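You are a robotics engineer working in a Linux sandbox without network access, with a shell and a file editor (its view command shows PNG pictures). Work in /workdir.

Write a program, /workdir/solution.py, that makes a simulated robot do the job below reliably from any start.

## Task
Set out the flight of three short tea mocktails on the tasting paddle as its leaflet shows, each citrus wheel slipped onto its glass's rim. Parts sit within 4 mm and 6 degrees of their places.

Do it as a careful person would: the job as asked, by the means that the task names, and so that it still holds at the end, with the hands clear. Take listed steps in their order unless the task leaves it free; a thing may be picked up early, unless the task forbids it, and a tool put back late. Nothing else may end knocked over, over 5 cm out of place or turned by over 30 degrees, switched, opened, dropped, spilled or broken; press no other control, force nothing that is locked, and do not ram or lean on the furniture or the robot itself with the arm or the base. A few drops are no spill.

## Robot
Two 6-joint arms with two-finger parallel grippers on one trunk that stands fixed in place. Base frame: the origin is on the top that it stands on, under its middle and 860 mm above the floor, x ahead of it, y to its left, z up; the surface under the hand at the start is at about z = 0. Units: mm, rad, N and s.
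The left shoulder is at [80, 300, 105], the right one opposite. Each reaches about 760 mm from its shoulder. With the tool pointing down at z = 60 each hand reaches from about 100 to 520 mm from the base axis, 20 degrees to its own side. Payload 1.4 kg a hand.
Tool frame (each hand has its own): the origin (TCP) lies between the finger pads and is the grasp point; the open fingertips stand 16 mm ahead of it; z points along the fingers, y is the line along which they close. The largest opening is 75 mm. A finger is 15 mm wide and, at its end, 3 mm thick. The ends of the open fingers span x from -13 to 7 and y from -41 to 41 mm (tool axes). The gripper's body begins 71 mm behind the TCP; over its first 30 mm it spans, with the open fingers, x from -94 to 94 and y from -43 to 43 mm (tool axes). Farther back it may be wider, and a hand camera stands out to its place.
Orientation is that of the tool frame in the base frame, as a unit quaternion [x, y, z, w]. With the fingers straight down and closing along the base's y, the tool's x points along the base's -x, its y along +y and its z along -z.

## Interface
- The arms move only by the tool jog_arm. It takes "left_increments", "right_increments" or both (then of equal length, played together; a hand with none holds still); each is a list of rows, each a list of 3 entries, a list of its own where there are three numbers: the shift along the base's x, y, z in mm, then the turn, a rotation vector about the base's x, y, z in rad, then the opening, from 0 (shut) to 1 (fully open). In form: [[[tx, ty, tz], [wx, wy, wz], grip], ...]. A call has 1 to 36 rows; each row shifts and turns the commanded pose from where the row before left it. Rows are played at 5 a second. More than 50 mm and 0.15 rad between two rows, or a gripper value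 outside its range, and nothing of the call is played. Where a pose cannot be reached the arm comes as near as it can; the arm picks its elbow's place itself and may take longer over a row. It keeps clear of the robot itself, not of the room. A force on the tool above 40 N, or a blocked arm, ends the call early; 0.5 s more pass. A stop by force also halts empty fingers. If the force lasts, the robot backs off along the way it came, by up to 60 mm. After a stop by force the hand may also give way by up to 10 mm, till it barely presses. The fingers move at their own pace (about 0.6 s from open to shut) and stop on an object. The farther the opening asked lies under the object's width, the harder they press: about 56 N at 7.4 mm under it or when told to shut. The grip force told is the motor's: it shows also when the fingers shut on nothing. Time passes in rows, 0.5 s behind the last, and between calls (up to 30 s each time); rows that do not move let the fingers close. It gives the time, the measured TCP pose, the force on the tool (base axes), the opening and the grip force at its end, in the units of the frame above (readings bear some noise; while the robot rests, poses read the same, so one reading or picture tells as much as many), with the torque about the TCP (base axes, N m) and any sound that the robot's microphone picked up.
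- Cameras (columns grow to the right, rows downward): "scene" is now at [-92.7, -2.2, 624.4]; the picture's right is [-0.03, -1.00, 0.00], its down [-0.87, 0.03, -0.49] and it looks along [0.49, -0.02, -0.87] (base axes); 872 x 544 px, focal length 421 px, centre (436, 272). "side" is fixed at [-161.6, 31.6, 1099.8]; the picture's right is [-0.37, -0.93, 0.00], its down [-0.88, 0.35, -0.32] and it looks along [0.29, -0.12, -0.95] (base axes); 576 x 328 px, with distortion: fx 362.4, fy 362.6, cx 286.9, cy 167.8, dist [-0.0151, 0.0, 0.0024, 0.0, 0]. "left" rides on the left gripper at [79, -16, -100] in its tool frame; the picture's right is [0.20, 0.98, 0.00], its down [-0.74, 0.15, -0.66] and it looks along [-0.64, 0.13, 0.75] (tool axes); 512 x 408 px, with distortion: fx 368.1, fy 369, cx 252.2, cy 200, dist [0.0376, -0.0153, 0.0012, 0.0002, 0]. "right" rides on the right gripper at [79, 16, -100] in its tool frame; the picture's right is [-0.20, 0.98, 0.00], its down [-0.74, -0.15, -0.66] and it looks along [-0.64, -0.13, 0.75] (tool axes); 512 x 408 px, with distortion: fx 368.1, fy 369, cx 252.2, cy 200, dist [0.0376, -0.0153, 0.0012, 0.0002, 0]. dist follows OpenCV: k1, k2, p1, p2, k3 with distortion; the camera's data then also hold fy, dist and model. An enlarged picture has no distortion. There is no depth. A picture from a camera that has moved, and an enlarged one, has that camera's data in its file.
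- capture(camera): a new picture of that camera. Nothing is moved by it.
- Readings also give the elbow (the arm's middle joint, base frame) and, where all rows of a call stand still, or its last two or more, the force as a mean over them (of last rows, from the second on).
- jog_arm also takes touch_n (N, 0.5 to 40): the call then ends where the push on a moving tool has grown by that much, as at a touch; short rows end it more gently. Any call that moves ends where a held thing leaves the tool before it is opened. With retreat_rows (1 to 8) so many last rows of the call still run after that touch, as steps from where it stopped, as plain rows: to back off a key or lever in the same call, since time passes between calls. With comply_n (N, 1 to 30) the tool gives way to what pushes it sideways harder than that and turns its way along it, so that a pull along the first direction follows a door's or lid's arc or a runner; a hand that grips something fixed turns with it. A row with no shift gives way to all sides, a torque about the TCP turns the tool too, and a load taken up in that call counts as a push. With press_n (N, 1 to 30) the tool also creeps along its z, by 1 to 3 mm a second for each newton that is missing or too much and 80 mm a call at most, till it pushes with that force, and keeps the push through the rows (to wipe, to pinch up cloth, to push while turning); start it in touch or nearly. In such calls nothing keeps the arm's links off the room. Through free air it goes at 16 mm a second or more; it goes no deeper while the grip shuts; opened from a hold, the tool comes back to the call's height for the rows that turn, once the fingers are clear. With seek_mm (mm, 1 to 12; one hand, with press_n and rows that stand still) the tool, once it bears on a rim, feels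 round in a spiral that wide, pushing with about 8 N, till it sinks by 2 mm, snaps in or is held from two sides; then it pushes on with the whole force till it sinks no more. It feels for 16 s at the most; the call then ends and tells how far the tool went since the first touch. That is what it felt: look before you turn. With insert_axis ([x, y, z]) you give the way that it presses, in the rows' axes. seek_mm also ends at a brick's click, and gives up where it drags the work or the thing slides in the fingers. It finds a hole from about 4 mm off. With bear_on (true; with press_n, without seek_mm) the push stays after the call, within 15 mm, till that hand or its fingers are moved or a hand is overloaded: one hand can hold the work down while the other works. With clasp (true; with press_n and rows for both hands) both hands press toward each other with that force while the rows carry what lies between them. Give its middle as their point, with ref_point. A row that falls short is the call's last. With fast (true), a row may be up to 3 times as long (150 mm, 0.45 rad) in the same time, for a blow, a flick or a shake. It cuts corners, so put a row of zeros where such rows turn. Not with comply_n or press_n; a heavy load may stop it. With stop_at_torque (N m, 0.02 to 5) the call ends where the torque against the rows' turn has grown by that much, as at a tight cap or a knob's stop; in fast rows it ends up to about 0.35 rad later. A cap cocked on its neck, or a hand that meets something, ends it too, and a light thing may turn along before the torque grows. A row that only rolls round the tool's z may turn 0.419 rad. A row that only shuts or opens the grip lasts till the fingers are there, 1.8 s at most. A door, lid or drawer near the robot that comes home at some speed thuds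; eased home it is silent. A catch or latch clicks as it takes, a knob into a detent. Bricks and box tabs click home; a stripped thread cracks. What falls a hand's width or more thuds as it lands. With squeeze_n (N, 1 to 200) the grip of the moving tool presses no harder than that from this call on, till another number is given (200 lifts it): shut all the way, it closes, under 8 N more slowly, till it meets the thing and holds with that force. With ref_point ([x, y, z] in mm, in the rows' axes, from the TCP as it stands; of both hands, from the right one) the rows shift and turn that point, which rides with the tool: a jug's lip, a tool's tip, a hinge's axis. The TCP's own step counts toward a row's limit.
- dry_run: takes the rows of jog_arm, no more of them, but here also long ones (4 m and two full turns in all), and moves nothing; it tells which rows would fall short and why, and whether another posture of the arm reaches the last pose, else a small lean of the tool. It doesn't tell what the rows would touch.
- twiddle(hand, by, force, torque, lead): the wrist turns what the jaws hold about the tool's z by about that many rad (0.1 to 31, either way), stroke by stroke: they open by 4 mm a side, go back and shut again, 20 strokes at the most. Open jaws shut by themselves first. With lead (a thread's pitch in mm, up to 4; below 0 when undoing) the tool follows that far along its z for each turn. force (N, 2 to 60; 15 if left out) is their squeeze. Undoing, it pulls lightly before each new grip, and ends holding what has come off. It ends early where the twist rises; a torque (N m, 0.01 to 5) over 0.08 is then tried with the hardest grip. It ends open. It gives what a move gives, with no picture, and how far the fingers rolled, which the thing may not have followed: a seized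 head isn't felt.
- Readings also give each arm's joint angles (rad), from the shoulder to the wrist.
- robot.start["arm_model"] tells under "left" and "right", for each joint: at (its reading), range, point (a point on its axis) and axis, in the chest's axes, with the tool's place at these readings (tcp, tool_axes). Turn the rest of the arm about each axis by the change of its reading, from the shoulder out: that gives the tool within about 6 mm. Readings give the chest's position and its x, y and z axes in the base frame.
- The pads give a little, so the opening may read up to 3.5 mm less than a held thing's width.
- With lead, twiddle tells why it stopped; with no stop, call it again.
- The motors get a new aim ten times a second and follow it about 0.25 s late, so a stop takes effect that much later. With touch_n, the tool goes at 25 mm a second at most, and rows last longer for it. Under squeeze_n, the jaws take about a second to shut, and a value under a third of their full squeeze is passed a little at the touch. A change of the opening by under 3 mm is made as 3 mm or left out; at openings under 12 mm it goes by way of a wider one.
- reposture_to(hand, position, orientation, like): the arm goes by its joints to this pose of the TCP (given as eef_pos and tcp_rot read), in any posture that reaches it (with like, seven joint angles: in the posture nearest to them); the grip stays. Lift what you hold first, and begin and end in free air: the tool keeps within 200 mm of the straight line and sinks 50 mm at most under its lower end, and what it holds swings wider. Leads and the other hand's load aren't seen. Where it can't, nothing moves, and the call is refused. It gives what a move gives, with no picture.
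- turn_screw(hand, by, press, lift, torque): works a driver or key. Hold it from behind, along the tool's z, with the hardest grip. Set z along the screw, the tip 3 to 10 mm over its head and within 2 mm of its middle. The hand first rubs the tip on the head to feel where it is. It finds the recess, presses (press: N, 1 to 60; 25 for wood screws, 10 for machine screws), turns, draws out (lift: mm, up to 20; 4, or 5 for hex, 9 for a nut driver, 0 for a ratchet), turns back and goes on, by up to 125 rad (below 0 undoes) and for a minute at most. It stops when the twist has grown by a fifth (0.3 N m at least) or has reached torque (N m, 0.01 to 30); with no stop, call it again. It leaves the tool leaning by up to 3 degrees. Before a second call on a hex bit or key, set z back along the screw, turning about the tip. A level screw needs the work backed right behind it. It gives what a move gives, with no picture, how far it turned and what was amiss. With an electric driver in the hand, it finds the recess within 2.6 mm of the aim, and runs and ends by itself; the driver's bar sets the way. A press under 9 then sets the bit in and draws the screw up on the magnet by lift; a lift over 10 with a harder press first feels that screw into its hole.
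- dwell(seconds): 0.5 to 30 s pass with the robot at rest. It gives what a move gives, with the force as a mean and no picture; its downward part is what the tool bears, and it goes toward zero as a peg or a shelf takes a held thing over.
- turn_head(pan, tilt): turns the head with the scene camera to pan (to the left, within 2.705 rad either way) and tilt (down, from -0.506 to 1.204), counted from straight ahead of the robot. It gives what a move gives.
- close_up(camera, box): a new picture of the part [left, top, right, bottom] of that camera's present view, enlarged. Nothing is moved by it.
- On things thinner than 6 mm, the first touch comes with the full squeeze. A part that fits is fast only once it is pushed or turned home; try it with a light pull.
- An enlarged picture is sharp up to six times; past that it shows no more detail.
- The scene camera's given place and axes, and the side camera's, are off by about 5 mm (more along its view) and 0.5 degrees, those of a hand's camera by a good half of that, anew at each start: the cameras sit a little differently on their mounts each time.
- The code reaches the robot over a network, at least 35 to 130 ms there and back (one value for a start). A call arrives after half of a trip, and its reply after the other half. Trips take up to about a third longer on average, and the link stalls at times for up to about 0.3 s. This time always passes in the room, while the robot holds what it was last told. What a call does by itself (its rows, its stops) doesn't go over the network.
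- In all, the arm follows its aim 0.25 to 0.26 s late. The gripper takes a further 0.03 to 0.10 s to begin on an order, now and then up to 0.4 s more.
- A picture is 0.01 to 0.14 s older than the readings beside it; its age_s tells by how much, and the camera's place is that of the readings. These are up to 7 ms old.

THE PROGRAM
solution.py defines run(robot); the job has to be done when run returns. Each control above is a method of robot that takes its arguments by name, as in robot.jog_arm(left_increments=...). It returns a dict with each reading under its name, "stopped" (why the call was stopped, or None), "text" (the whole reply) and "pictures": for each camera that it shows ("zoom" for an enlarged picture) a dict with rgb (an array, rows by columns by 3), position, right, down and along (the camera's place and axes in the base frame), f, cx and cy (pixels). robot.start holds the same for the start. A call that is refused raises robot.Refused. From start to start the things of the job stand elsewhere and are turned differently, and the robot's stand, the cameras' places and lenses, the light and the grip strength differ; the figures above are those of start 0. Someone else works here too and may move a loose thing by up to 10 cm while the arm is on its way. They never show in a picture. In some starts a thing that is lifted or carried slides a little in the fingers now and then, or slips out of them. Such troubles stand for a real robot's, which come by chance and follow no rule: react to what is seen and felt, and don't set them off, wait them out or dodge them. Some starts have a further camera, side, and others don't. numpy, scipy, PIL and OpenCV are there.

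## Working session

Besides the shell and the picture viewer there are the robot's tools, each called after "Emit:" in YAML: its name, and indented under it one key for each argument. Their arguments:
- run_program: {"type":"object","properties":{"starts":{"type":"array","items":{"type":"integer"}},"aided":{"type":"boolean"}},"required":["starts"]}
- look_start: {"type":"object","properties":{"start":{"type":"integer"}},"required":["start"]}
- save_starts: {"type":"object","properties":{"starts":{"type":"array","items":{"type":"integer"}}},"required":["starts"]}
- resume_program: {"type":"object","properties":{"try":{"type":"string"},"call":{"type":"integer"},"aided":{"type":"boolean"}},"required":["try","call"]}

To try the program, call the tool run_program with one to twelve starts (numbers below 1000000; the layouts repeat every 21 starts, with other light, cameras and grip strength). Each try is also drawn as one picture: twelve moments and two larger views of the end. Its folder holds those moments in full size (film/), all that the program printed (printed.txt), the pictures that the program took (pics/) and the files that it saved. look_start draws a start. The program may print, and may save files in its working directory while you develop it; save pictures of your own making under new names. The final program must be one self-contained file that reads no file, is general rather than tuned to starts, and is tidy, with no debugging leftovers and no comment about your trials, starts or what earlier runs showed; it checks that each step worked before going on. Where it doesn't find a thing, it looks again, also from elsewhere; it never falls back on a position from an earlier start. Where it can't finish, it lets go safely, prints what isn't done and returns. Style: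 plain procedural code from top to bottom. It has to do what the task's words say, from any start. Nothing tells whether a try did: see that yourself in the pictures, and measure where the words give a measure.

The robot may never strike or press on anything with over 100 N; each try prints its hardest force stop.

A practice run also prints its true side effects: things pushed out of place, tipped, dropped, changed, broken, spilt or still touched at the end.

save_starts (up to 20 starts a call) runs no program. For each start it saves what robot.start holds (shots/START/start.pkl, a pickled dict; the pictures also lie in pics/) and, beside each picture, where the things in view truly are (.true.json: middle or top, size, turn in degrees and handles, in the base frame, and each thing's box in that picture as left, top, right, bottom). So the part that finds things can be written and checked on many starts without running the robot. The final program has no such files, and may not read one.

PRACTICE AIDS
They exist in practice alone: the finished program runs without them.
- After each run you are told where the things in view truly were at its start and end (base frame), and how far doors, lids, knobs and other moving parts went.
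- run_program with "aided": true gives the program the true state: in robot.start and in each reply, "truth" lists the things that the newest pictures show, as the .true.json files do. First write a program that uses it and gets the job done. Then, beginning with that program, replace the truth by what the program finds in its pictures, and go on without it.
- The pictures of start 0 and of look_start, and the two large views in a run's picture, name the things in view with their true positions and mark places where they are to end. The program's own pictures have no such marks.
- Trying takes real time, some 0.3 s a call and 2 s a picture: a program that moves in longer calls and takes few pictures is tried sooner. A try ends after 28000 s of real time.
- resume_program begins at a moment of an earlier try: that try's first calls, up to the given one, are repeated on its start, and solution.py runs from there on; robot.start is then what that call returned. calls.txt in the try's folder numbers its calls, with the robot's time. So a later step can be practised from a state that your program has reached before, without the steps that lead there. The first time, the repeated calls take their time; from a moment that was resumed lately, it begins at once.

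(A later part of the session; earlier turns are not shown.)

```bash
cd /workdir && cat dev/p3_est.py dev/p4_see.py
```

```text
# ---------------------------------------------------------------- the common estimate
# world.x holds small corrections, in named blocks, and world.cov how uncertain they are.

JOINT_PLAY = np.array([3.0, 3.5, 3.0, 5.0, 6.0, 6.0]) / 1000


def spread(shift, turn):
    """Standard deviations of a pose, from mm and degrees (one value or three for each)."""
    return np.r_[np.broadcast_to(shift, 3), np.broadcast_to(turn, 3) * DEG]


def set_block(world, name, deviations):
    """Starts a block anew: no correction, this uncertainty, and no ties to the others."""
    if name not in world.blocks:
        world.blocks[name] = len(world.x) + np.arange(len(deviations))
        world.x, world.cov = np.pad(world.x, (0, len(deviations))), np.pad(world.cov, (0, len(deviations)))
    block = world.blocks[name]
    world.x[block] = world.cov[block, :] = world.cov[:, block] = 0
    world.cov[block, block] = np.square(deviations)


def pose_cov(deviations, about):
    """The covariance of a pose that is uncertain along and about the axes of a frame within it."""
    turn = about[:3, :3]
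    effects = np.block([[turn, np.cross(about[:3, 3], turn.T).T], [0 * turn, turn]]) * deviations
    return effects @ effects.T


def loosen(world, name, deviations, about=np.eye(4)):
    """Adds uncertainty to a block."""
    block = world.blocks[name]
    world.cov[np.ix_(block, block)] += pose_cov(deviations, about)


def put(world, thing, parent, pose, deviations):
    """Notes that a thing is at this pose in its parent: None (the table), a hand or the paddle."""
    thing.parent, thing.pose, thing.lost, thing.sought = parent, pose, False, False
    set_block(world, thing.name, deviations)


def arm_model(world, hand, x=None):
    """Where an arm's foot truly stands, and what has to be added to its joints' readings."""
    x = world.x if x is None else x
    return Record(hand=hand, foot=FEET[hand] @ nudge(x[world.blocks[hand + " foot"]]),
                  errors=x[world.blocks[hand + " zero"]] + x[world.blocks[hand + " play"]])


def pose_of(world, name, x=None):
    """Where a hand or a thing truly is."""
    x = world.x if x is None else x
    if name is None:
        return np.eye(4)
    if name in SIDE:
        model = arm_model(world, name, x)
        return forward(model.foot, world.arms[name].joints + model.errors)
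    thing = world.things[name]
    return pose_of(world, thing.parent, x) @ thing.pose @ nudge(x[world.blocks[name]])


def grip_on(world, thing):
    """The pose of the tool in the frame of the thing that it holds."""
    return inv(pose_of(world, thing.name)) @ pose_of(world, thing.parent)


def camera_pose(world, camera, x=None):
    x = world.x if x is None else x
    mount = world.cameras[camera].mount @ nudge(x[world.blocks[camera + " camera"]])
    return pose_of(world, camera if camera in SIDE else None, x) @ mount


def sensitivity(world, relative):
    """A pose that depends on the estimate, and its change (in its own axes) with each entry."""
    pose = relative(world.x)
    back, slopes = inv(pose), np.zeros((6, len(world.x)))
    for index in range(len(world.x)):
        x = world.x.copy()
        x[index] += 1e-6
        change = (back @ relative(x) - np.eye(4)) / 1e-6
        slopes[:, index] = np.r_[change[:3, 3], change[2, 1], change[0, 2], change[1, 0]]
    return pose, slopes


def update(world, slopes, information, pull):
    """A Kalman step for evidence about slopes @ x, given as information and information @ error."""
    gain = world.cov @ slopes.T @ inv(np.eye(len(pull)) + information @ slopes @ world.cov @ slopes.T)
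    world.x += gain @ pull
    world.cov -= gain @ information @ slopes @ world.cov
    world.cov = (world.cov + world.cov.T) / 2


def read_joints(hand, reply):
    """The joint readings in this program's signs, sharpened by the finer reading of the tool's place."""
    swing, shoulder, _, elbow, pitch, yaw, roll = reply[hand + "_joint angles"]
    joints = np.array([-SIDE[hand] * swing, shoulder, elbow, pitch, SIDE[hand] * (np.pi / 2 - yaw), -SIDE[hand] * roll])
    place = forward(FEET[hand], joints)[:3, 3]
    effects = np.array([forward(FEET[hand], joints + step)[:3, 3] - place for step in np.eye(6) / 1000]) * 1000
    return joints + effects @ np.linalg.solve(effects.T @ effects + 150 ** 2 * np.eye(3), reply[hand + "_eef_pos"] - place)


def note_readings(world, reply):
    for hand, arm in world.arms.items():
        joints = read_joints(hand, reply)
        moved = abs(joints - arm.joints)
        kept = np.exp(-np.maximum(moved - 0.001, 0) / 0.02)
        play = world.blocks[hand + " play"]
        world.x[play] *= kept
        world.cov[play, :] *= kept[:, None]
        world.cov[:, play] *= kept
        loosen(world, hand + " play", JOINT_PLAY * np.sqrt(1 - kept ** 2))
        arm.joints, arm.width = joints, reply[hand + "_width"]


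def given_pose(picture):
    pose = np.eye(4)
    pose[:3, :3] = Rotation.from_matrix(np.array([picture[axis] for axis in ("right", "down", "along")]).T).as_matrix()
    pose[:3, 3] = picture["position"]
    return pose


def new_world(robot):
    world = Record(robot=robot, x=np.zeros(0), cov=np.zeros((0, 0)), blocks={}, things={}, done={}, arms={}, cameras={},
                   fixtures=list(FIXTURES), shunned=[], random=np.random.default_rng(0))
    for number, (kind, colour) in enumerate(THINGS):
        name = f"{kind} {number}" if THINGS.count((kind, colour)) > 1 else f"{colour} {kind}" if colour else kind
        world.things[name] = Record(name=name, kind=kind, colour=colour, shape=SHAPES[kind], stand=[], parent=None,
                                    lost=True, sought=False, refuted=[])
    for hand in SIDE:
        world.arms[hand] = Record(joints=np.zeros(6), grip=1.0, known=False)
        set_block(world, hand + " zero", np.array([1.2, 1.5, 1.5, 2.5, 2.5, 2.5]) * DEG)
        set_block(world, hand + " play", JOINT_PLAY)
        set_block(world, hand + " foot", spread((9, 9, 3), (0.7, 0.7, 0)))
        set_block(world, hand + " camera", spread(2.7, 0.35))
    set_block(world, "scene camera", spread((4, 4, 9), 0.5))
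    note_readings(world, robot.start)
    robot.turn_head(pan=0.0, tilt=1.07)
    pictures = {**robot.start["pictures"], **robot.capture(camera="scene")["pictures"]}
    for camera in ("scene", *SIDE):
        picture, carrier = pictures[camera], pose_of(world, camera if camera in SIDE else None)
        world.cameras[camera] = Record(mount=inv(carrier) @ given_pose(picture), f=picture["f"],
                                       centre=np.array([picture["cx"], picture["cy"]]),
                                       size=np.array(picture["rgb"].shape[1::-1]))
    return world


# ---------------------------------------------------------------- what stands where

def hand_bodies(hand, tool, width, with_camera=True):
    bodies = [(tool @ frame((0, side * width / 2, 0)), body) for side in (-1, 1) for body in FINGER_SOLIDS[side]]
    return bodies + [(tool, body) for body in HAND_SOLIDS + CAMERA_SOLIDS[hand] * with_camera]


UPPER_ARM, FOREARM, WRIST = [drum([(radius, -25), (radius, length + 20)]) for radius, length in zip((38, 40, 42), LINKS)]
WRIST_MOTOR = drum([(37, 25), (37, 92)], frame(LINKS[2] * UP, (0, -90 * DEG, 0)))
ARM_FOOT = drum([(44, 0), (44, 120)])
# The room that the robot keeps free over the plate under each arm.
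PLATE_ROOM = solid([point + (0, y, 0) for y in (-73, 73) for radius, z in ((25, 10), (42, 30), (49, 44), (42, 58), (30, 70), (10, 80))
                    for point in ring(radius, z, 12)])
# The table, the robot's pole with its foot, and the space beyond the work area, where the leaflet leans.
FIXTURES = [(np.eye(4), body) for body in (
    box((-500, 900), (-900, 900), (-50, 0)), drum([(56, 0), (56, 40)]), box((-130, 36), (-36, 36), (0, 600)),
    solid([(x + 0.45 * z, y, z) for x in (500, 900) for y in (-900, 900) for z in (0, 500)]),
    box((-500, 900), (710, 900), (0, 600)), box((-500, 900), (-900, -710), (0, 600)))]


def arm_bodies(foot, joints):
    """The arm's foot, its three links and the motor on its wrist."""
    points = arm_points(foot, joints)
    pitch = np.cumsum(joints[1:4]) - [0, ELBOW_BEND, 0]
    return [(foot, ARM_FOOT)] + [(frame(points[k], joints[0] * UP) @ frame(turn=(0, pitch[k], 0)), body)
                                 for k, body in zip((0, 1, 2, 2), (UPPER_ARM, FOREARM, WRIST, WRIST_MOTOR))]


def robot_bodies(world, hand, with_camera=True):
    model, arm = arm_model(world, hand), world.arms[hand]
    return arm_bodies(model.foot, arm.joints + model.errors) + hand_bodies(hand, pose_of(world, hand), arm.width, with_camera)


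def known_things(world):
    """The things whose places are known: not lost, and not on something that is lost."""
    def lost(name):
        return name in world.things and (world.things[name].lost or lost(world.things[name].parent))
    return [thing for thing in world.things.values() if not lost(thing.name)]


def held_by(world, hand):
    return [thing for thing in known_things(world) if thing.parent == hand]


def thing_bodies(world, things):
    poses = [pose_of(world, thing.name) for thing in things]
    return [(pose, body) for pose, thing in zip(poses, things) for body in thing.shape.solids + thing.stand]


def hidden(points, eye, bodies, margin=1.5):
    """Which points have one of the bodies between themselves and the eye."""
    blocked = np.zeros(len(points), bool)
    for pose, body in bodies:
        back = inv(pose)
        at_eye = body.planes[:, :3] @ carried(back, eye) + body.planes[:, 3] - margin
        at_point = carried(back, points) @ body.planes[:, :3].T + body.planes[:, 3] - margin
        crossing = at_eye / (at_eye - at_point + 1e-9)
        enter = np.where(at_point < at_eye, crossing, 0).max(1)
        leave = np.where(at_point > at_eye, crossing, 1).min(1)
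        blocked |= np.maximum(enter, 0) < np.minimum(leave, 1)
    return blocked


# ---------------------------------------------------------------- pictures

def project(lens, points):
    """Pixel places of points in a camera's frame; the first pixel's middle is (0.5, 0.5)."""
    return lens.centre + lens.f * points[..., :2] / np.maximum(points[..., 2:], 1.0)


def prepared(camera, shot):
    """A picture with its map of edges: their strength by direction, as cosine and sine of twice the angle."""
    shade = np.log(cv2.GaussianBlur(shot["rgb"].astype(np.float32), (0, 0), 0.9) + 12)
    dx, dy = cv2.Scharr(shade, -1, 1, 0) / 32, cv2.Scharr(shade, -1, 0, 1) / 32
    tensor = cv2.GaussianBlur(np.dstack([(dx * dx - dy * dy).sum(2), 2 * (dx * dy).sum(2)]), (0, 0), 0.7)
    energy = norm(tensor, axis=2, keepdims=True)
    grain = max(6 * float(np.percentile(energy, 35)), 1e-4)
    return Record(camera=camera, rgb=shot["rgb"], shade=shade, f=shot["f"], centre=np.array([shot["cx"], shot["cy"]]),
                  size=np.array(shade.shape[1::-1]), tensor=tensor / grain, edges={0: tensor / (energy + grain)})


def edge_map(picture, blur):
    """The map of edges, spread out by about so many pixels."""
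    level = max(0, round(np.log2(max(blur, 0.1)) + 0.5))
    if level not in picture.edges:
        sigma = 2 ** (level - 0.5)
        picture.edges[level] = cv2.GaussianBlur(picture.edges[0], (0, 0), sigma) * np.float32(np.hypot(1, sigma / 2.5))
    return picture.edges[level]


def sample(image, pixels):
    return cv2.remap(image, (pixels - 0.5).astype(np.float32), None, cv2.INTER_LINEAR)


def take_picture(world, camera, points=None):
    """An enlarged picture that just holds these points, or the camera's whole view."""
    lens = world.cameras[camera]
    middle, half = lens.size / 2, lens.size / 2
    if points is not None:
        pixels = np.clip(project(lens, carried(inv(camera_pose(world, camera)), points)), 0, lens.size)
        share = np.clip((np.ptp(pixels, axis=0) / lens.size).max() * 1.1, 1 / 5.5, 1)
        half = lens.size * share / 2
        middle = np.clip((pixels.min(0) + pixels.max(0)) / 2, half, lens.size - half)
    reply = world.robot.close_up(camera=camera, box=[int(v) for v in np.r_[middle - half, middle + half]])
    return prepared(camera, reply["pictures"]["zoom"])


# ---------------------------------------------------------------- fitting outlines

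def drawn(picture, edge, relative):
    """An outline in a picture: pixels, normals, and how each pixel moves along its normal with the pose."""
    points = carried(relative, edge[:, :3])
    pixels = project(picture, points)
    along = unit(project(picture, points + 0.1 * edge[:, 3:] @ relative[:3, :3].T) - pixels)
    normals = np.c_[along[:, 1], -along[:, 0]]
    depth = np.maximum(points[:, 2:], 1.0)
    push = (picture.f / depth * np.c_[normals, -(normals * points[:, :2]).sum(1, keepdims=True) / depth]) @ relative[:3, :3]
    return pixels, normals, np.c_[push, np.cross(edge[:, :3], push)]


def doubled(normals):
    return np.c_[normals[:, 0] ** 2 - normals[:, 1] ** 2, 2 * normals[:, 0] * normals[:, 1]].astype(np.float32)


def moved_pixels(picture, points, relative, guesses):
    """Pixels of the points for each of many small changes of the pose."""
    moves = np.stack([np.tile(axis, (len(points), 1)) for axis in np.eye(3)] + [np.cross(axis, points) for axis in np.eye(3)])
    moves = (moves @ relative[:3, :3].T).reshape(6, -1).astype(np.float32)
    moved = (guesses.astype(np.float32) @ moves).reshape(len(guesses), -1, 3) + carried(relative, points).astype(np.float32)
    return project(picture, moved)


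def edge_scores(picture, edge, relative, guesses, blur):
    found = sample(edge_map(picture, blur), moved_pixels(picture, edge[:, :3], relative, guesses))
    return found.reshape(len(guesses), -1) @ doubled(drawn(picture, edge, relative)[1]).ravel() / len(edge)


def search_near(world, picture, edge, relative, cov):
    """The change of pose, within its uncertainty, under which the outline lies best on edges."""
    edge = edge[::len(edge) // 200 + 1]
    slopes = drawn(picture, edge, relative)[2]
    stiffness = slopes.T @ slopes / len(edge)
    reach = np.sqrt(np.trace(stiffness @ cov))
    precision = inv(cov)
    guesses = world.random.multivariate_normal(np.zeros(6), 1.5 * cov, 4000, method="cholesky")
    while True:
        reach /= 2
        scores = edge_scores(picture, edge, relative, guesses, reach / 2)
        scores -= 0.004 * ((guesses @ precision) * guesses).sum(1)
        best = guesses[np.argsort(-scores)[:40]]
        if reach < 0.7:
            return best[0]
        jitter = inv(4 * precision + stiffness * 3 / reach ** 2)
        guesses = np.vstack([best, np.repeat(best, 40, 0)
                             + world.random.multivariate_normal(np.zeros(6), jitter, 1600, method="cholesky")])


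def nearest_edges(picture, pixels, normals, reach):
    """For each pixel, the distance along its normal to the best edge nearby, and that edge's strength."""
    steps = np.linspace(-2 * reach, 2 * reach, 25)
    tensor = sample(picture.tensor, pixels[:, None] + steps[:, None] * normals[:, None])
    profile = np.sqrt(np.maximum((tensor * doubled(normals)[:, None]).sum(2), 0))
    peaks = (profile[:, 1:-1] >= profile[:, :-2]) & (profile[:, 1:-1] > profile[:, 2:])
    strength = peaks * profile[:, 1:-1] ** 2 / (profile[:, 1:-1] ** 2 + 2)
    chosen = (strength * np.exp(-0.5 * (steps[1:-1] / reach) ** 2)).argmax(1)
    before, at, after = [profile[np.arange(len(pixels)), chosen + k] for k in range(3)]
    between = np.clip(0.5 * (before - after) / (before - 2 * at + after - 1e-6), -0.5, 0.5)
    return steps[chosen + 1] + between * (steps[1] - steps[0]), strength[np.arange(len(pixels)), chosen]


def fit_outline(world, picture, outline_for, slack, relative, cov):
    """Fits an outline, starting from its pose in the camera's frame and that pose's uncertainty.

    Gives the change of pose, the evidence for the Kalman step, and the share of the outline that
    lies on edges; or None where too little of it is in view.
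    """
    cov = cov + np.diag(spread(0.05, 0.01) ** 2)
    edge = outline_for(relative)
    if len(edge) < 12:
        return None
    change = search_near(world, picture, edge, relative, cov)
    edge = outline_for(relative @ nudge(change))
    if len(edge) < 12:
        return None
    noise = np.hypot(0.7, slack * picture.f / carried(relative, edge[:, :3])[:, 2].mean())
    for reach in noise * np.array([2.0, 1.6, 1.3, 1.2]):
        pixels, normals, slopes = drawn(picture, edge, relative @ nudge(change))
        offsets, strength = nearest_edges(picture, pixels, normals, reach)
        offsets = offsets + slopes @ change
        for _ in range(3):
            weights = strength / (1 + ((offsets - slopes @ change) / noise) ** 2) ** 2
            scaled = weights / noise ** 2 / np.hypot(1, weights.sum() / 25)
            information, pull = slopes.T @ (slopes * scaled[:, None]), slopes.T @ (scaled * offsets)
            change = np.linalg.solve(information + inv(cov), pull)
    return Record(change=change, information=information, pull=pull, support=weights.mean(), count=len(edge), edge=edge)


def covers(world, camera, thing):
    """The bodies that may hide a thing from a camera."""
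    bodies = [body for hand in SIDE for body in robot_bodies(world, hand, hand != camera)]
    for other in known_things(world):
        if other is not thing and (other.kind, thing.kind) != ("glass", "ball"):
            pose = pose_of(world, other.name) @ frame(-3 * UP * (other.kind == "paddle"))
            bodies += [(pose, body) for body in other.shape.solids[:2 - (other.kind == "glass")]]
    return bodies


def visible_outline(world, picture, thing):
    """A function that gives the part of a thing's outline that is in view and not covered."""
    camera = camera_pose(world, picture.camera)
    bodies = covers(world, picture.camera, thing) + [(pose_of(world, thing.name), body) for body in thing.stand]

    def outline_for(relative):
        edge = thing.shape.outline(inv(relative)[:3, 3])
        points = carried(relative, edge[:, :3])
        pixels = project(picture, points)
        seen = (points[:, 2] > 20) & (pixels > 4).all(1) & (pixels < picture.size - 4).all(1)
        return edge[seen & ~hidden(carried(camera, points), camera[:3, 3], bodies)]
    return outline_for


def as_seen(world, camera, name):
    """The pose of a hand or a thing in a camera's frame, and how that changes with the estimate."""
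    return sensitivity(world, lambda x: inv(camera_pose(world, camera, x)) @ pose_of(world, name, x))


def upset(world, thing):
    """How far a thing may have shifted unnoticed, and in which frame: in the fingers or on its place."""
    if thing.parent in SIDE:
        return spread((5, 0.5, 5), (1.5, 9, 2)), grip_on(world, thing)
    return spread(3.5, 5), np.eye(4)


def observe(world, picture, thing):
    """Fits a thing to a picture and, where the fit is good, takes it into the estimate.

    Gives True where the thing is seen, False where it should be seen but isn't, else None.
    """
    relative, slopes = as_seen(world, picture.camera, thing.name)
    fit = fit_outline(world, picture, visible_outline(world, picture, thing), thing.shape.slack,
                      relative, slopes @ world.cov @ slopes.T)
    if fit is None or fit.support < thing.shape.least_support:
        return False if fit and fit.count > 0.4 * len(thing.shape.outline(inv(relative)[:3, 3])) else None
    update(world, slopes, fit.information, fit.pull)
    return True


def observe_fingers(world, picture):
    """Finds how a hand's camera sits on its mount, from the open fingers in its picture."""
    relative, slopes = as_seen(world, picture.camera, picture.camera)
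    fit = fit_outline(world, picture, lambda pose: fingers_outline(inv(pose)[:3, 3]), 0.15,
                      relative, slopes @ world.cov @ slopes.T)
    if fit.support < 0.45:
        return False
    update(world, slopes, fit.information, fit.pull)
    return True


def verdict(world, pictures, thing):
    """True where any picture shows a thing in its place, else False where any should, else None.

    A thing in the fingers or on its place that is missed is sought once more, farther around.
    """
    answers = [observe(world, picture, thing) for picture in pictures]
    if False in answers and thing.parent is not None:
        x, cov = world.x.copy(), world.cov.copy()
        loosen(world, thing.name, *upset(world, thing))
        if False not in [observe(world, picture, thing) for picture in pictures[::-1]]:
            return True
        world.x, world.cov = x, cov
    return True if True in answers else False if False in answers else None


def look(world, cameras, things, margin):
    """Takes pictures around the last of some things, and gives the verdict on each."""
    pictures = [take_picture(world, camera, extent(world, things[-1], margin)) for camera in cameras]
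    return [verdict(world, pictures, thing) for thing in things]


def extent(world, thing, margin):
    """Points that span a thing and a margin around it."""
    points = carried(pose_of(world, thing.name), np.vstack([body.skin for body in thing.shape.solids]))
    low, high = points.min(0) - (margin, margin, 0), points.max(0) + (margin, margin, margin / 3)
    return np.array([(x, y, z) for x in (low[0], high[0]) for y in (low[1], high[1]) for z in (low[2], high[2])])
```

```bash
cd /workdir && cat dev/p5_move.py dev/p6_find.py
```

```text
# ---------------------------------------------------------------- moving

FULL_OPENING = 75.0
PARK_SWING = 125 * DEG


def jog(world, hand, steps, rests=0, **options):
    """Plays steps of six numbers, then rests for some rows."""
    steps, grip = list(steps) + [np.zeros(6)] * rests, world.arms[hand].grip
    for first in range(0, len(steps), 36):
        rows = [[step[:3].tolist(), step[3:].tolist(), grip] for step in steps[first:first + 36]]
        reply = world.robot.jog_arm(**{hand + "_increments": rows}, **options)
        note_readings(world, reply)
        hindrance = reply["stopped"] or next((key for key in reply if "out of reach" in key), None)
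        if hindrance:
            world.shunned.append((hand, world.arms[hand].joints))
            raise Trouble(f"the {hand} arm was stopped: {hindrance}")


def open_to(world, hand, width):
    world.arms[hand].grip = width / FULL_OPENING
    jog(world, hand, [], 3)


def shut(world, hand, squeeze):
    world.arms[hand].grip = 0.0
    jog(world, hand, [], 6, squeeze_n=squeeze)


def steps_between(poses):
    return np.array([np.r_[b[:3, 3] - a[:3, 3], turn_of(b @ inv(a))] for a, b in zip(poses, poses[1:])])


def joints_for(model, tool):
    """The joint readings at which the tool truly has this pose."""
    return inverse(model.foot, tool) - model.errors


def tool_at(model, joints):
    return forward(model.foot, joints + model.errors)


def follow(world, hand, path, pace):
    """Moves through these joint readings, at about pace mm a row."""
    path = [world.arms[hand].joints] + path
    aims = path[:1]
    for start, end in zip(path, path[1:]):
        steps = steps_between([forward(FEET[hand], joints) for joints in np.linspace(start, end, 9)])
        count = int(8 * max(norm(steps[:, :3], axis=1).max(), 250 * norm(steps[:, 3:], axis=1).max()) / pace) + 1
        aims += list(np.linspace(start, end, count + 1)[1:])
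    jog(world, hand, steps_between([forward(FEET[hand], aim) for aim in aims]), 1)


def glide(world, hand, goal, point, way, stride, tolerance=None, turning=False, give=18.0):
    """Moves a point that rides with the tool along a way, to where it is with the tool at goal.

    The joints jump where they turn back but run true while they keep going, so the move is made
    in short strides that each take out a share of the drift. It ends early where it is blocked.
    Gives how far the point still is from its place, along the way and aside of it.
    """
    target, asked, first = carried(goal, point), 0.0, None
    for _ in range(40):
        tool = pose_of(world, hand)
        at = carried(tool, point)
        ahead = (target - at) @ way
        aside = target - at - ahead * way
        first = ahead if first is None else first
        if ahead < 0.8 and (tolerance is None or norm(aside) < tolerance) or asked - (first - ahead) > give:
            break
        advance = np.clip(ahead, 0, stride / (1 + norm(aside) / 3))
        turn = turn_of(goal @ inv(tool))
        turn = 0.4 * turn * (turning and norm(turn) > 0.8 * DEG) / max(1, norm(turn) / 0.1)
        moved = frame(at + advance * way + 0.6 * aside / max(1, norm(aside) / 8), turn) @ frame(-at) @ tool
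        step = steps_between([joints_pose(world, hand, pose) for pose in (tool, moved)])
        jog(world, hand, step)
        asked += advance
    return ahead, norm(aside)


def joints_pose(world, hand, tool):
    """The pose that the robot reads where the tool truly has this one."""
    joints = joints_for(arm_model(world, hand), tool)
    if np.isnan(joints).any():
        raise Trouble(f"the {hand} arm is too short")
    return forward(FEET[hand], joints)


# ---------------------------------------------------------------- keeping clear

def packed(bodies):
    return Record(planes=[(body.planes @ inv(pose)).T for pose, body in bodies],
                  middles=np.array([carried(pose, body.middle) for pose, body in bodies]),
                  radii=np.array([body.radius for _, body in bodies]))


def surroundings(world, hand, without=None):
    """An arm's model, with all that it has to keep clear of while the other arm is parked."""
    things = [thing for thing in known_things(world) if thing is not without and thing.parent not in SIDE]
    bodies = thing_bodies(world, things) + world.fixtures + arm_bodies(FEET[OTHER[hand]], parked(OTHER[hand]))
    if without is not None:
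        bodies += [(pose_of(world, without.name), body) for body in without.stand]
    model = arm_model(world, hand)
    model.room, model.shunned = packed(bodies), [joints for name, joints in world.shunned if name == hand]
    return model


def gaps(movers, room, most=30.0):
    """For each body in the room, how near the movers come to it."""
    found = np.full(len(room.radii), most)
    for pose, mover in movers:
        middle, points = carried(pose, mover.middle), carried(pose, mover.skin)
        for index in np.flatnonzero(norm(room.middles - middle, axis=1) - room.radii - mover.radius < found):
            planes = room.planes[index]
            if (middle @ planes[:3] + planes[3]).max() - mover.radius < found[index]:
                found[index] = min(found[index], (points @ planes[:3] + planes[3]).max(1).min())
    return found


def arm_gaps(model, joints, width, load=()):
    """The gaps around an arm, its hand and its load; the load is given in the tool's frame.

    The robot keeps its hand off itself by its readings, so those gaps are taken as read.
    """
    tool, read = tool_at(model, joints), forward(FEET[model.hand], joints)
    movers = hand_bodies(model.hand, np.eye(4), width) + list(load)
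    own = arm_bodies(FEET[model.hand], joints)[:2] + [(foot, PLATE_ROOM) for foot in FEET.values()]
    links = arm_bodies(model.foot, joints + model.errors)[2:]
    return np.r_[gaps([(tool @ pose, body) for pose, body in movers] + links, model.room),
                 gaps([(read @ pose, body) for pose, body in movers], packed(own))]


def pose_cost(model, joints, width, load):
    """How tight and how awkward a posture is, or how like one that went wrong; infinite where it touches something."""
    found = arm_gaps(model, joints, width, load)
    if found.min() < 0.5:
        return np.inf
    slant = np.pi - lean_of(tool_at(model, joints)) - 10 * DEG
    return (3 * np.exp(-found[found < 30] / 4).sum() + np.exp(-joint_room(joints) / 0.05)
            + 0.1 * np.square(joints[4:]).sum() + 1.2 * slant ** 2
            + sum(3 * np.exp(-np.square(joints - other).sum() / 0.1) for other in model.shunned))


def raised(model, joints, height, inward=0.0, tilt=0.0, swing=0.0):
    """Joint readings with the tool moved to a height and toward the arm's foot, leaning forward as it must."""
    joints = joints + (swing, 0, 0, 0, 0, 0)
    tool, out = tool_at(model, joints), np.array([np.cos(joints[0]), np.sin(joints[0]), 0])
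    place = np.r_[tool[:2, 3] - inward * out[:2], max(height, tool[2, 3])]
    for more in np.arange(0, 70, 5) * DEG:
        found = joints_for(model, frame(place, (tilt + more) * np.cross(out, UP)) @ frame(turn=turn_of(tool)))
        if joint_room(found) > 0.03:
            return found
    return joints


def shortfall(model, path, width, load, limit):
    """By how much a path comes nearer to things than it should; more room is asked away from its ends."""
    ends = [(tool_at(model, joints)[:3, 3], arm_gaps(model, joints, width, load).min()) for joints in (path[0], path[-1])]
    worst = 0.0
    for start, end in zip(path, path[1:]):
        for joints in np.linspace(start, end, int(abs(end - start) @ (25, 25, 20, 12, 10, 6)) + 2)[1:]:
            place = tool_at(model, joints)[:3, 3]
            wanted = min([22.0] + [0.65 * gap - 1.0 + 0.1 * norm(place - at) for at, gap in ends])
            worst = max(worst, wanted - arm_gaps(model, joints, width, load).min())
            if worst >= limit:
                return worst
    return worst


def travel(world, hand, goal):
    """Takes the arm to these joint readings, up and over all that stands on the table."""
    start, model, width = world.arms[hand].joints, surroundings(world, hand), world.arms[hand].width
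    load = [(inv(pose_of(world, hand)) @ pose, body) for pose, body in thing_bodies(world, held_by(world, hand))]
    near = norm((tool_at(model, goal) - tool_at(model, start))[:2, 3]) < 80
    heights = [0, 110] * bool(near or load) + [145, 170, 200, 230, 260]
    best, least = None, 8.0
    for attempt in range(300):
        height = heights[attempt] if attempt < len(heights) else world.random.uniform(130, 300)
        sides = []
        for joints in (start, goal):
            aside = world.random.uniform((-40, -0.2, -0.3), (100, 0.4, 0.3)) * (attempt >= len(heights))
            halfway = (tool_at(model, joints)[2, 3] + height) / 2
            sides.append([joints, raised(model, joints, halfway, *(world.random.uniform() * aside)),
                          raised(model, joints, height, *aside)])
        path = sides[0] + sides[1][::-1]
        short = shortfall(model, path, width, load, least)
        if short < least:
            best, least = path, short
        if least <= attempt / 40:
            break
    if best is None:
        raise Trouble(f"no clear way for the {hand} arm")
    follow(world, hand, best[1:], 18.0 if load else 28.0)


def parked(hand, swing=PARK_SWING):
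    """Joint readings with the hand drawn in and raised, swung to the arm's own side."""
    return np.r_[swing * SIDE[hand], inverse(np.eye(4), frame((260, 0, 230)) @ hand_turn(0, 25 * DEG))[1:]]


def park(world, hand, swing=PARK_SWING):
    """Takes an arm out of the way; one that holds something stays over the table."""
    goal = parked(hand, 30 * DEG if held_by(world, hand) else swing)
    if abs(world.arms[hand].joints - goal).max() > 0.2:
        travel(world, hand, goal)


# ---------------------------------------------------------------- finding things

# Least and most hue (degrees), saturation and brightness.
COLOURS = {"red": ((-25, 0.4, 0.1), (14, 1, 1)), "orange": ((19, 0.5, 0.3), (39, 1, 1)),
           "yellow": ((31, 0.5, 0.2), (58, 1, 1)), "lemon": ((41, 0.45, 0.2), (64, 1, 1)),
           "green": ((60, 0.25, 0.1), (160, 1, 1)), "lime": ((67, 0.3, 0.1), (160, 1, 1)),
           "white": ((-60, 0, 0.4), (300, 0.24, 1)), "black": ((-60, 0, 0), (300, 0.45, 0.42))}
TABLE_LOW, TABLE_HIGH = (0, -620), (540, 620)


def colour_mask(picture, colour):
    hsv = cv2.cvtColor(cv2.blur(picture.rgb.astype(np.float32) / 255, (3, 3)), cv2.COLOR_RGB2HSV)
    hsv[..., 0] = (hsv[..., 0] + 60) % 360 - 60
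    return cv2.inRange(hsv, *np.array(COLOURS[colour], float)).astype(np.float32) / 255


def likeness(picture, thing, mask, relative, guesses, blur):
    """How well a picture shows a thing's outline and colour, for each of many changes of its pose."""
    tint, scores = np.ones(len(guesses)), np.zeros(len(guesses))
    if thing.colour:
        tint = sample(mask, moved_pixels(picture, thing.shape.patch, relative, guesses)).mean(1)
    if tint.max() > 0.4:
        edge = thing.shape.outline(inv(relative)[:3, 3])
        edge = edge[::len(edge) // 100 + 1]
        roundness = 1 - np.square(doubled(drawn(picture, edge, relative)[1]).mean(0)).sum()
        scores[tint > 0.4] = edge_scores(picture, edge, relative, guesses[tint > 0.4], blur) * np.sqrt(abs(roundness))
    return scores * np.sqrt(tint)


def likely_poses(world, picture, thing):
    """The few poses on the table at which a picture looks most like a thing, each with its score."""
    shape, back = thing.shape, inv(camera_pose(world, picture.camera))
    mask = thing.colour and colour_mask(picture, thing.colour)
    step = 6.0 if thing.kind in ("paddle", "tray") else 3.0
    places = np.mgrid[TABLE_LOW[0]:TABLE_HIGH[0]:step, TABLE_LOW[1]:TABLE_HIGH[1]:step, 0:1].reshape(3, -1).T + shape.height * UP
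    pixels = project(picture, carried(back, places))
    places = places[(pixels > 0).all(1) & (pixels < picture.size).all(1)]
    cells, scores = places[:, :2] // (inv(back)[2, 3] * step / 15) @ (1, 100), np.zeros((len(places), len(shape.turns)))
    for cell in np.unique(cells):
        for k, turn in enumerate(shape.turns):
            pose = frame(places[cells == cell].mean(0), turn * UP)
            shifts = np.pad(carried(inv(pose), places[cells == cell]), ((0, 0), (0, 3)))
            scores[cells == cell, k] = likeness(picture, thing, mask, back @ pose, shifts, 0.45 * step * picture.f / (back @ pose)[2, 3])
    best, found = scores.max(1), []
    while len(found) < 8 and best.max(initial=0) > shape.least_score:
        index = best.argmax()
        found.append((best[index], frame(places[index], shape.turns[scores[index].argmax()] * UP)))
        best[norm(places - places[index], axis=1) < 5 * step] = 0
    return found


def find(world, pictures, thing):
    """Searches pictures for a thing whose place isn't known, and notes it where it is found."""
    others = [other for other in known_things(world) if other.parent not in SIDE]
    taken = packed([(pose_of(world, other.name), body) for other in others for body in other.shape.solids]
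                   + FIXTURES[:3] + [(foot, ARM_FOOT) for foot in FEET.values()])
    found = []
    for picture in pictures:
        eye, bodies = camera_pose(world, picture.camera)[:3, 3], covers(world, picture.camera, thing)
        for score, pose in likely_poses(world, picture, thing):
            covered = hidden(carried(pose, thing.shape.outline(carried(inv(pose), eye))[:, :3]), eye, bodies).mean()
            score -= 0.1 * sum(norm(pose[:3, 3] - place) < 12 for place in thing.refuted)
            if covered < 0.6 and gaps([(pose, body) for body in thing.shape.solids], taken).min() > -6:
                found.append((score, pose, picture))
    for score, pose, picture in sorted(found, key=lambda entry: -entry[0]):
        thing.stand = thing.shape.stand
        put(world, thing, None, pose, spread((50, 50, 0.02), (0.01, 0.01, 20)))
        update(world, as_seen(world, picture.camera, thing.name)[1], np.diag(spread((4, 4, 1e4), (1e4, 1e4, 4)) ** -2), np.zeros(6))
        if score > thing.shape.least_score - 0.1 and observe(world, picture, thing):
            return
    thing.lost = True


def lost_things(world):
    return [thing for thing in world.things.values() if thing.lost]


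def lose(world, thing, why):
    """Notes that a thing is not where it was thought to be, and gives the trouble to raise."""
    thing.refuted.append(pose_of(world, thing.name)[:3, 3])
    thing.parent, thing.lost = None, True
    return Trouble(f"the {thing.name} {why}")


TABLE_POINTS = np.mgrid[35:490:30, -570:571:30, 15:16].reshape(3, -1).T


def in_sight(lens, pose, bodies):
    """Which of the table's points a camera with this pose has plainly in view."""
    points = carried(inv(pose), TABLE_POINTS)
    seen = (points[:, 2] > 0) & (abs(project(lens, points) / lens.size - 0.5) < 0.44).all(1)
    seen[seen] = ~hidden(TABLE_POINTS[seen], pose[:3, 3], bodies, 6.0)
    return seen


def survey(world):
    """Looks over the table from above with the arms swung back and, while anything is lost, swung forward.

    Gives the points of the table that stayed unseen.
    """
    unseen, empty = np.ones(len(TABLE_POINTS), bool), [hand for hand in SIDE if not held_by(world, hand)]
    for swing in (PARK_SWING, 0.0):
        for hand in SIDE:
            park(world, hand, swing)
        for hand in empty:
            follow(world, hand, [np.r_[swing * SIDE[hand], 0.3, 0.75, 1.45, 0, 0]], 28.0)
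        pictures = [take_picture(world, "scene", [(x, y, z) for x in (10, 490) for y in ys for z in (0, 90)])
                    for ys in ((-230, 230), (-600, -150), (150, 600))]
        for thing in known_things(world) if swing else []:
            if thing.parent is None and verdict(world, pictures, thing) is False:
                thing.lost = True
        for thing in lost_things(world):
            find(world, pictures, thing)
        unseen &= ~in_sight(world.cameras["scene"], camera_pose(world, "scene"), covers(world, "scene", world.things["paddle"]))
        for hand in empty:
            follow(world, hand, [parked(hand, swing)], 28.0)
        if not lost_things(world):
            break
    return unseen


def lookout(world, hand, unseen):
    """The joint readings at which a hand's camera has most of these points of the table near and in view."""
    model, lens, best = surroundings(world, hand), world.cameras[hand], Record(hand=hand, seen=unseen & False)
    others = thing_bodies(world, known_things(world)) + robot_bodies(world, OTHER[hand]) + FIXTURES[1:3]
    for attempt in range(5000):
        if attempt > 3000 and best.seen.any():
            joints = world.random.normal(best.joints, world.random.uniform(0.02, 0.2))
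        else:
            joints = world.random.uniform((-2.3, -0.9, 0.8, 0.5, -0.9, -2.0), (2.3, 0.8, 2.1, 1.5, 0.9, 2.0))
        tool = tool_at(model, joints)
        camera = tool @ lens.mount
        if joint_room(joints) < 0.04 or not (165 < tool[2, 3] < 330 and camera[2, 3] > 200 and tool[2, 2] < -0.6):
            continue
        seen = unseen & (norm((TABLE_POINTS - camera[:3, 3])[:, :2], axis=1) < 1.3 * camera[2, 3]) & in_sight(lens, camera, [])
        if seen.sum() > best.seen.sum():
            own = arm_bodies(model.foot, joints + model.errors) + hand_bodies(hand, tool, FULL_OPENING, False)
            seen &= in_sight(lens, camera, own)
        if seen.sum() > best.seen.sum():
            seen &= in_sight(lens, camera, others)
        if seen.sum() > best.seen.sum() and arm_gaps(model, joints, FULL_OPENING).min() > 25:
            best.joints, best.seen = joints, seen
    return best


def search(world, unseen):
    """Looks for what is still lost with the hands' cameras, first at the points of the table that stayed unseen."""
    for _ in range(12):
        if not lost_things(world) or any(held_by(world, hand) for hand in SIDE):
            break
        view = max([lookout(world, hand, unseen) for hand in SIDE], key=lambda view: view.seen.sum())
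        if not view.seen.any():
            unseen = np.ones(len(unseen), bool)
            continue
        park(world, OTHER[view.hand])
        open_to(world, view.hand, FULL_OPENING)
        travel(world, view.hand, view.joints)
        picture, unseen = take_picture(world, view.hand), unseen & ~view.seen
        for thing in lost_things(world):
            find(world, [picture], thing)
    for thing in lost_things(world):
        thing.sought = True
```

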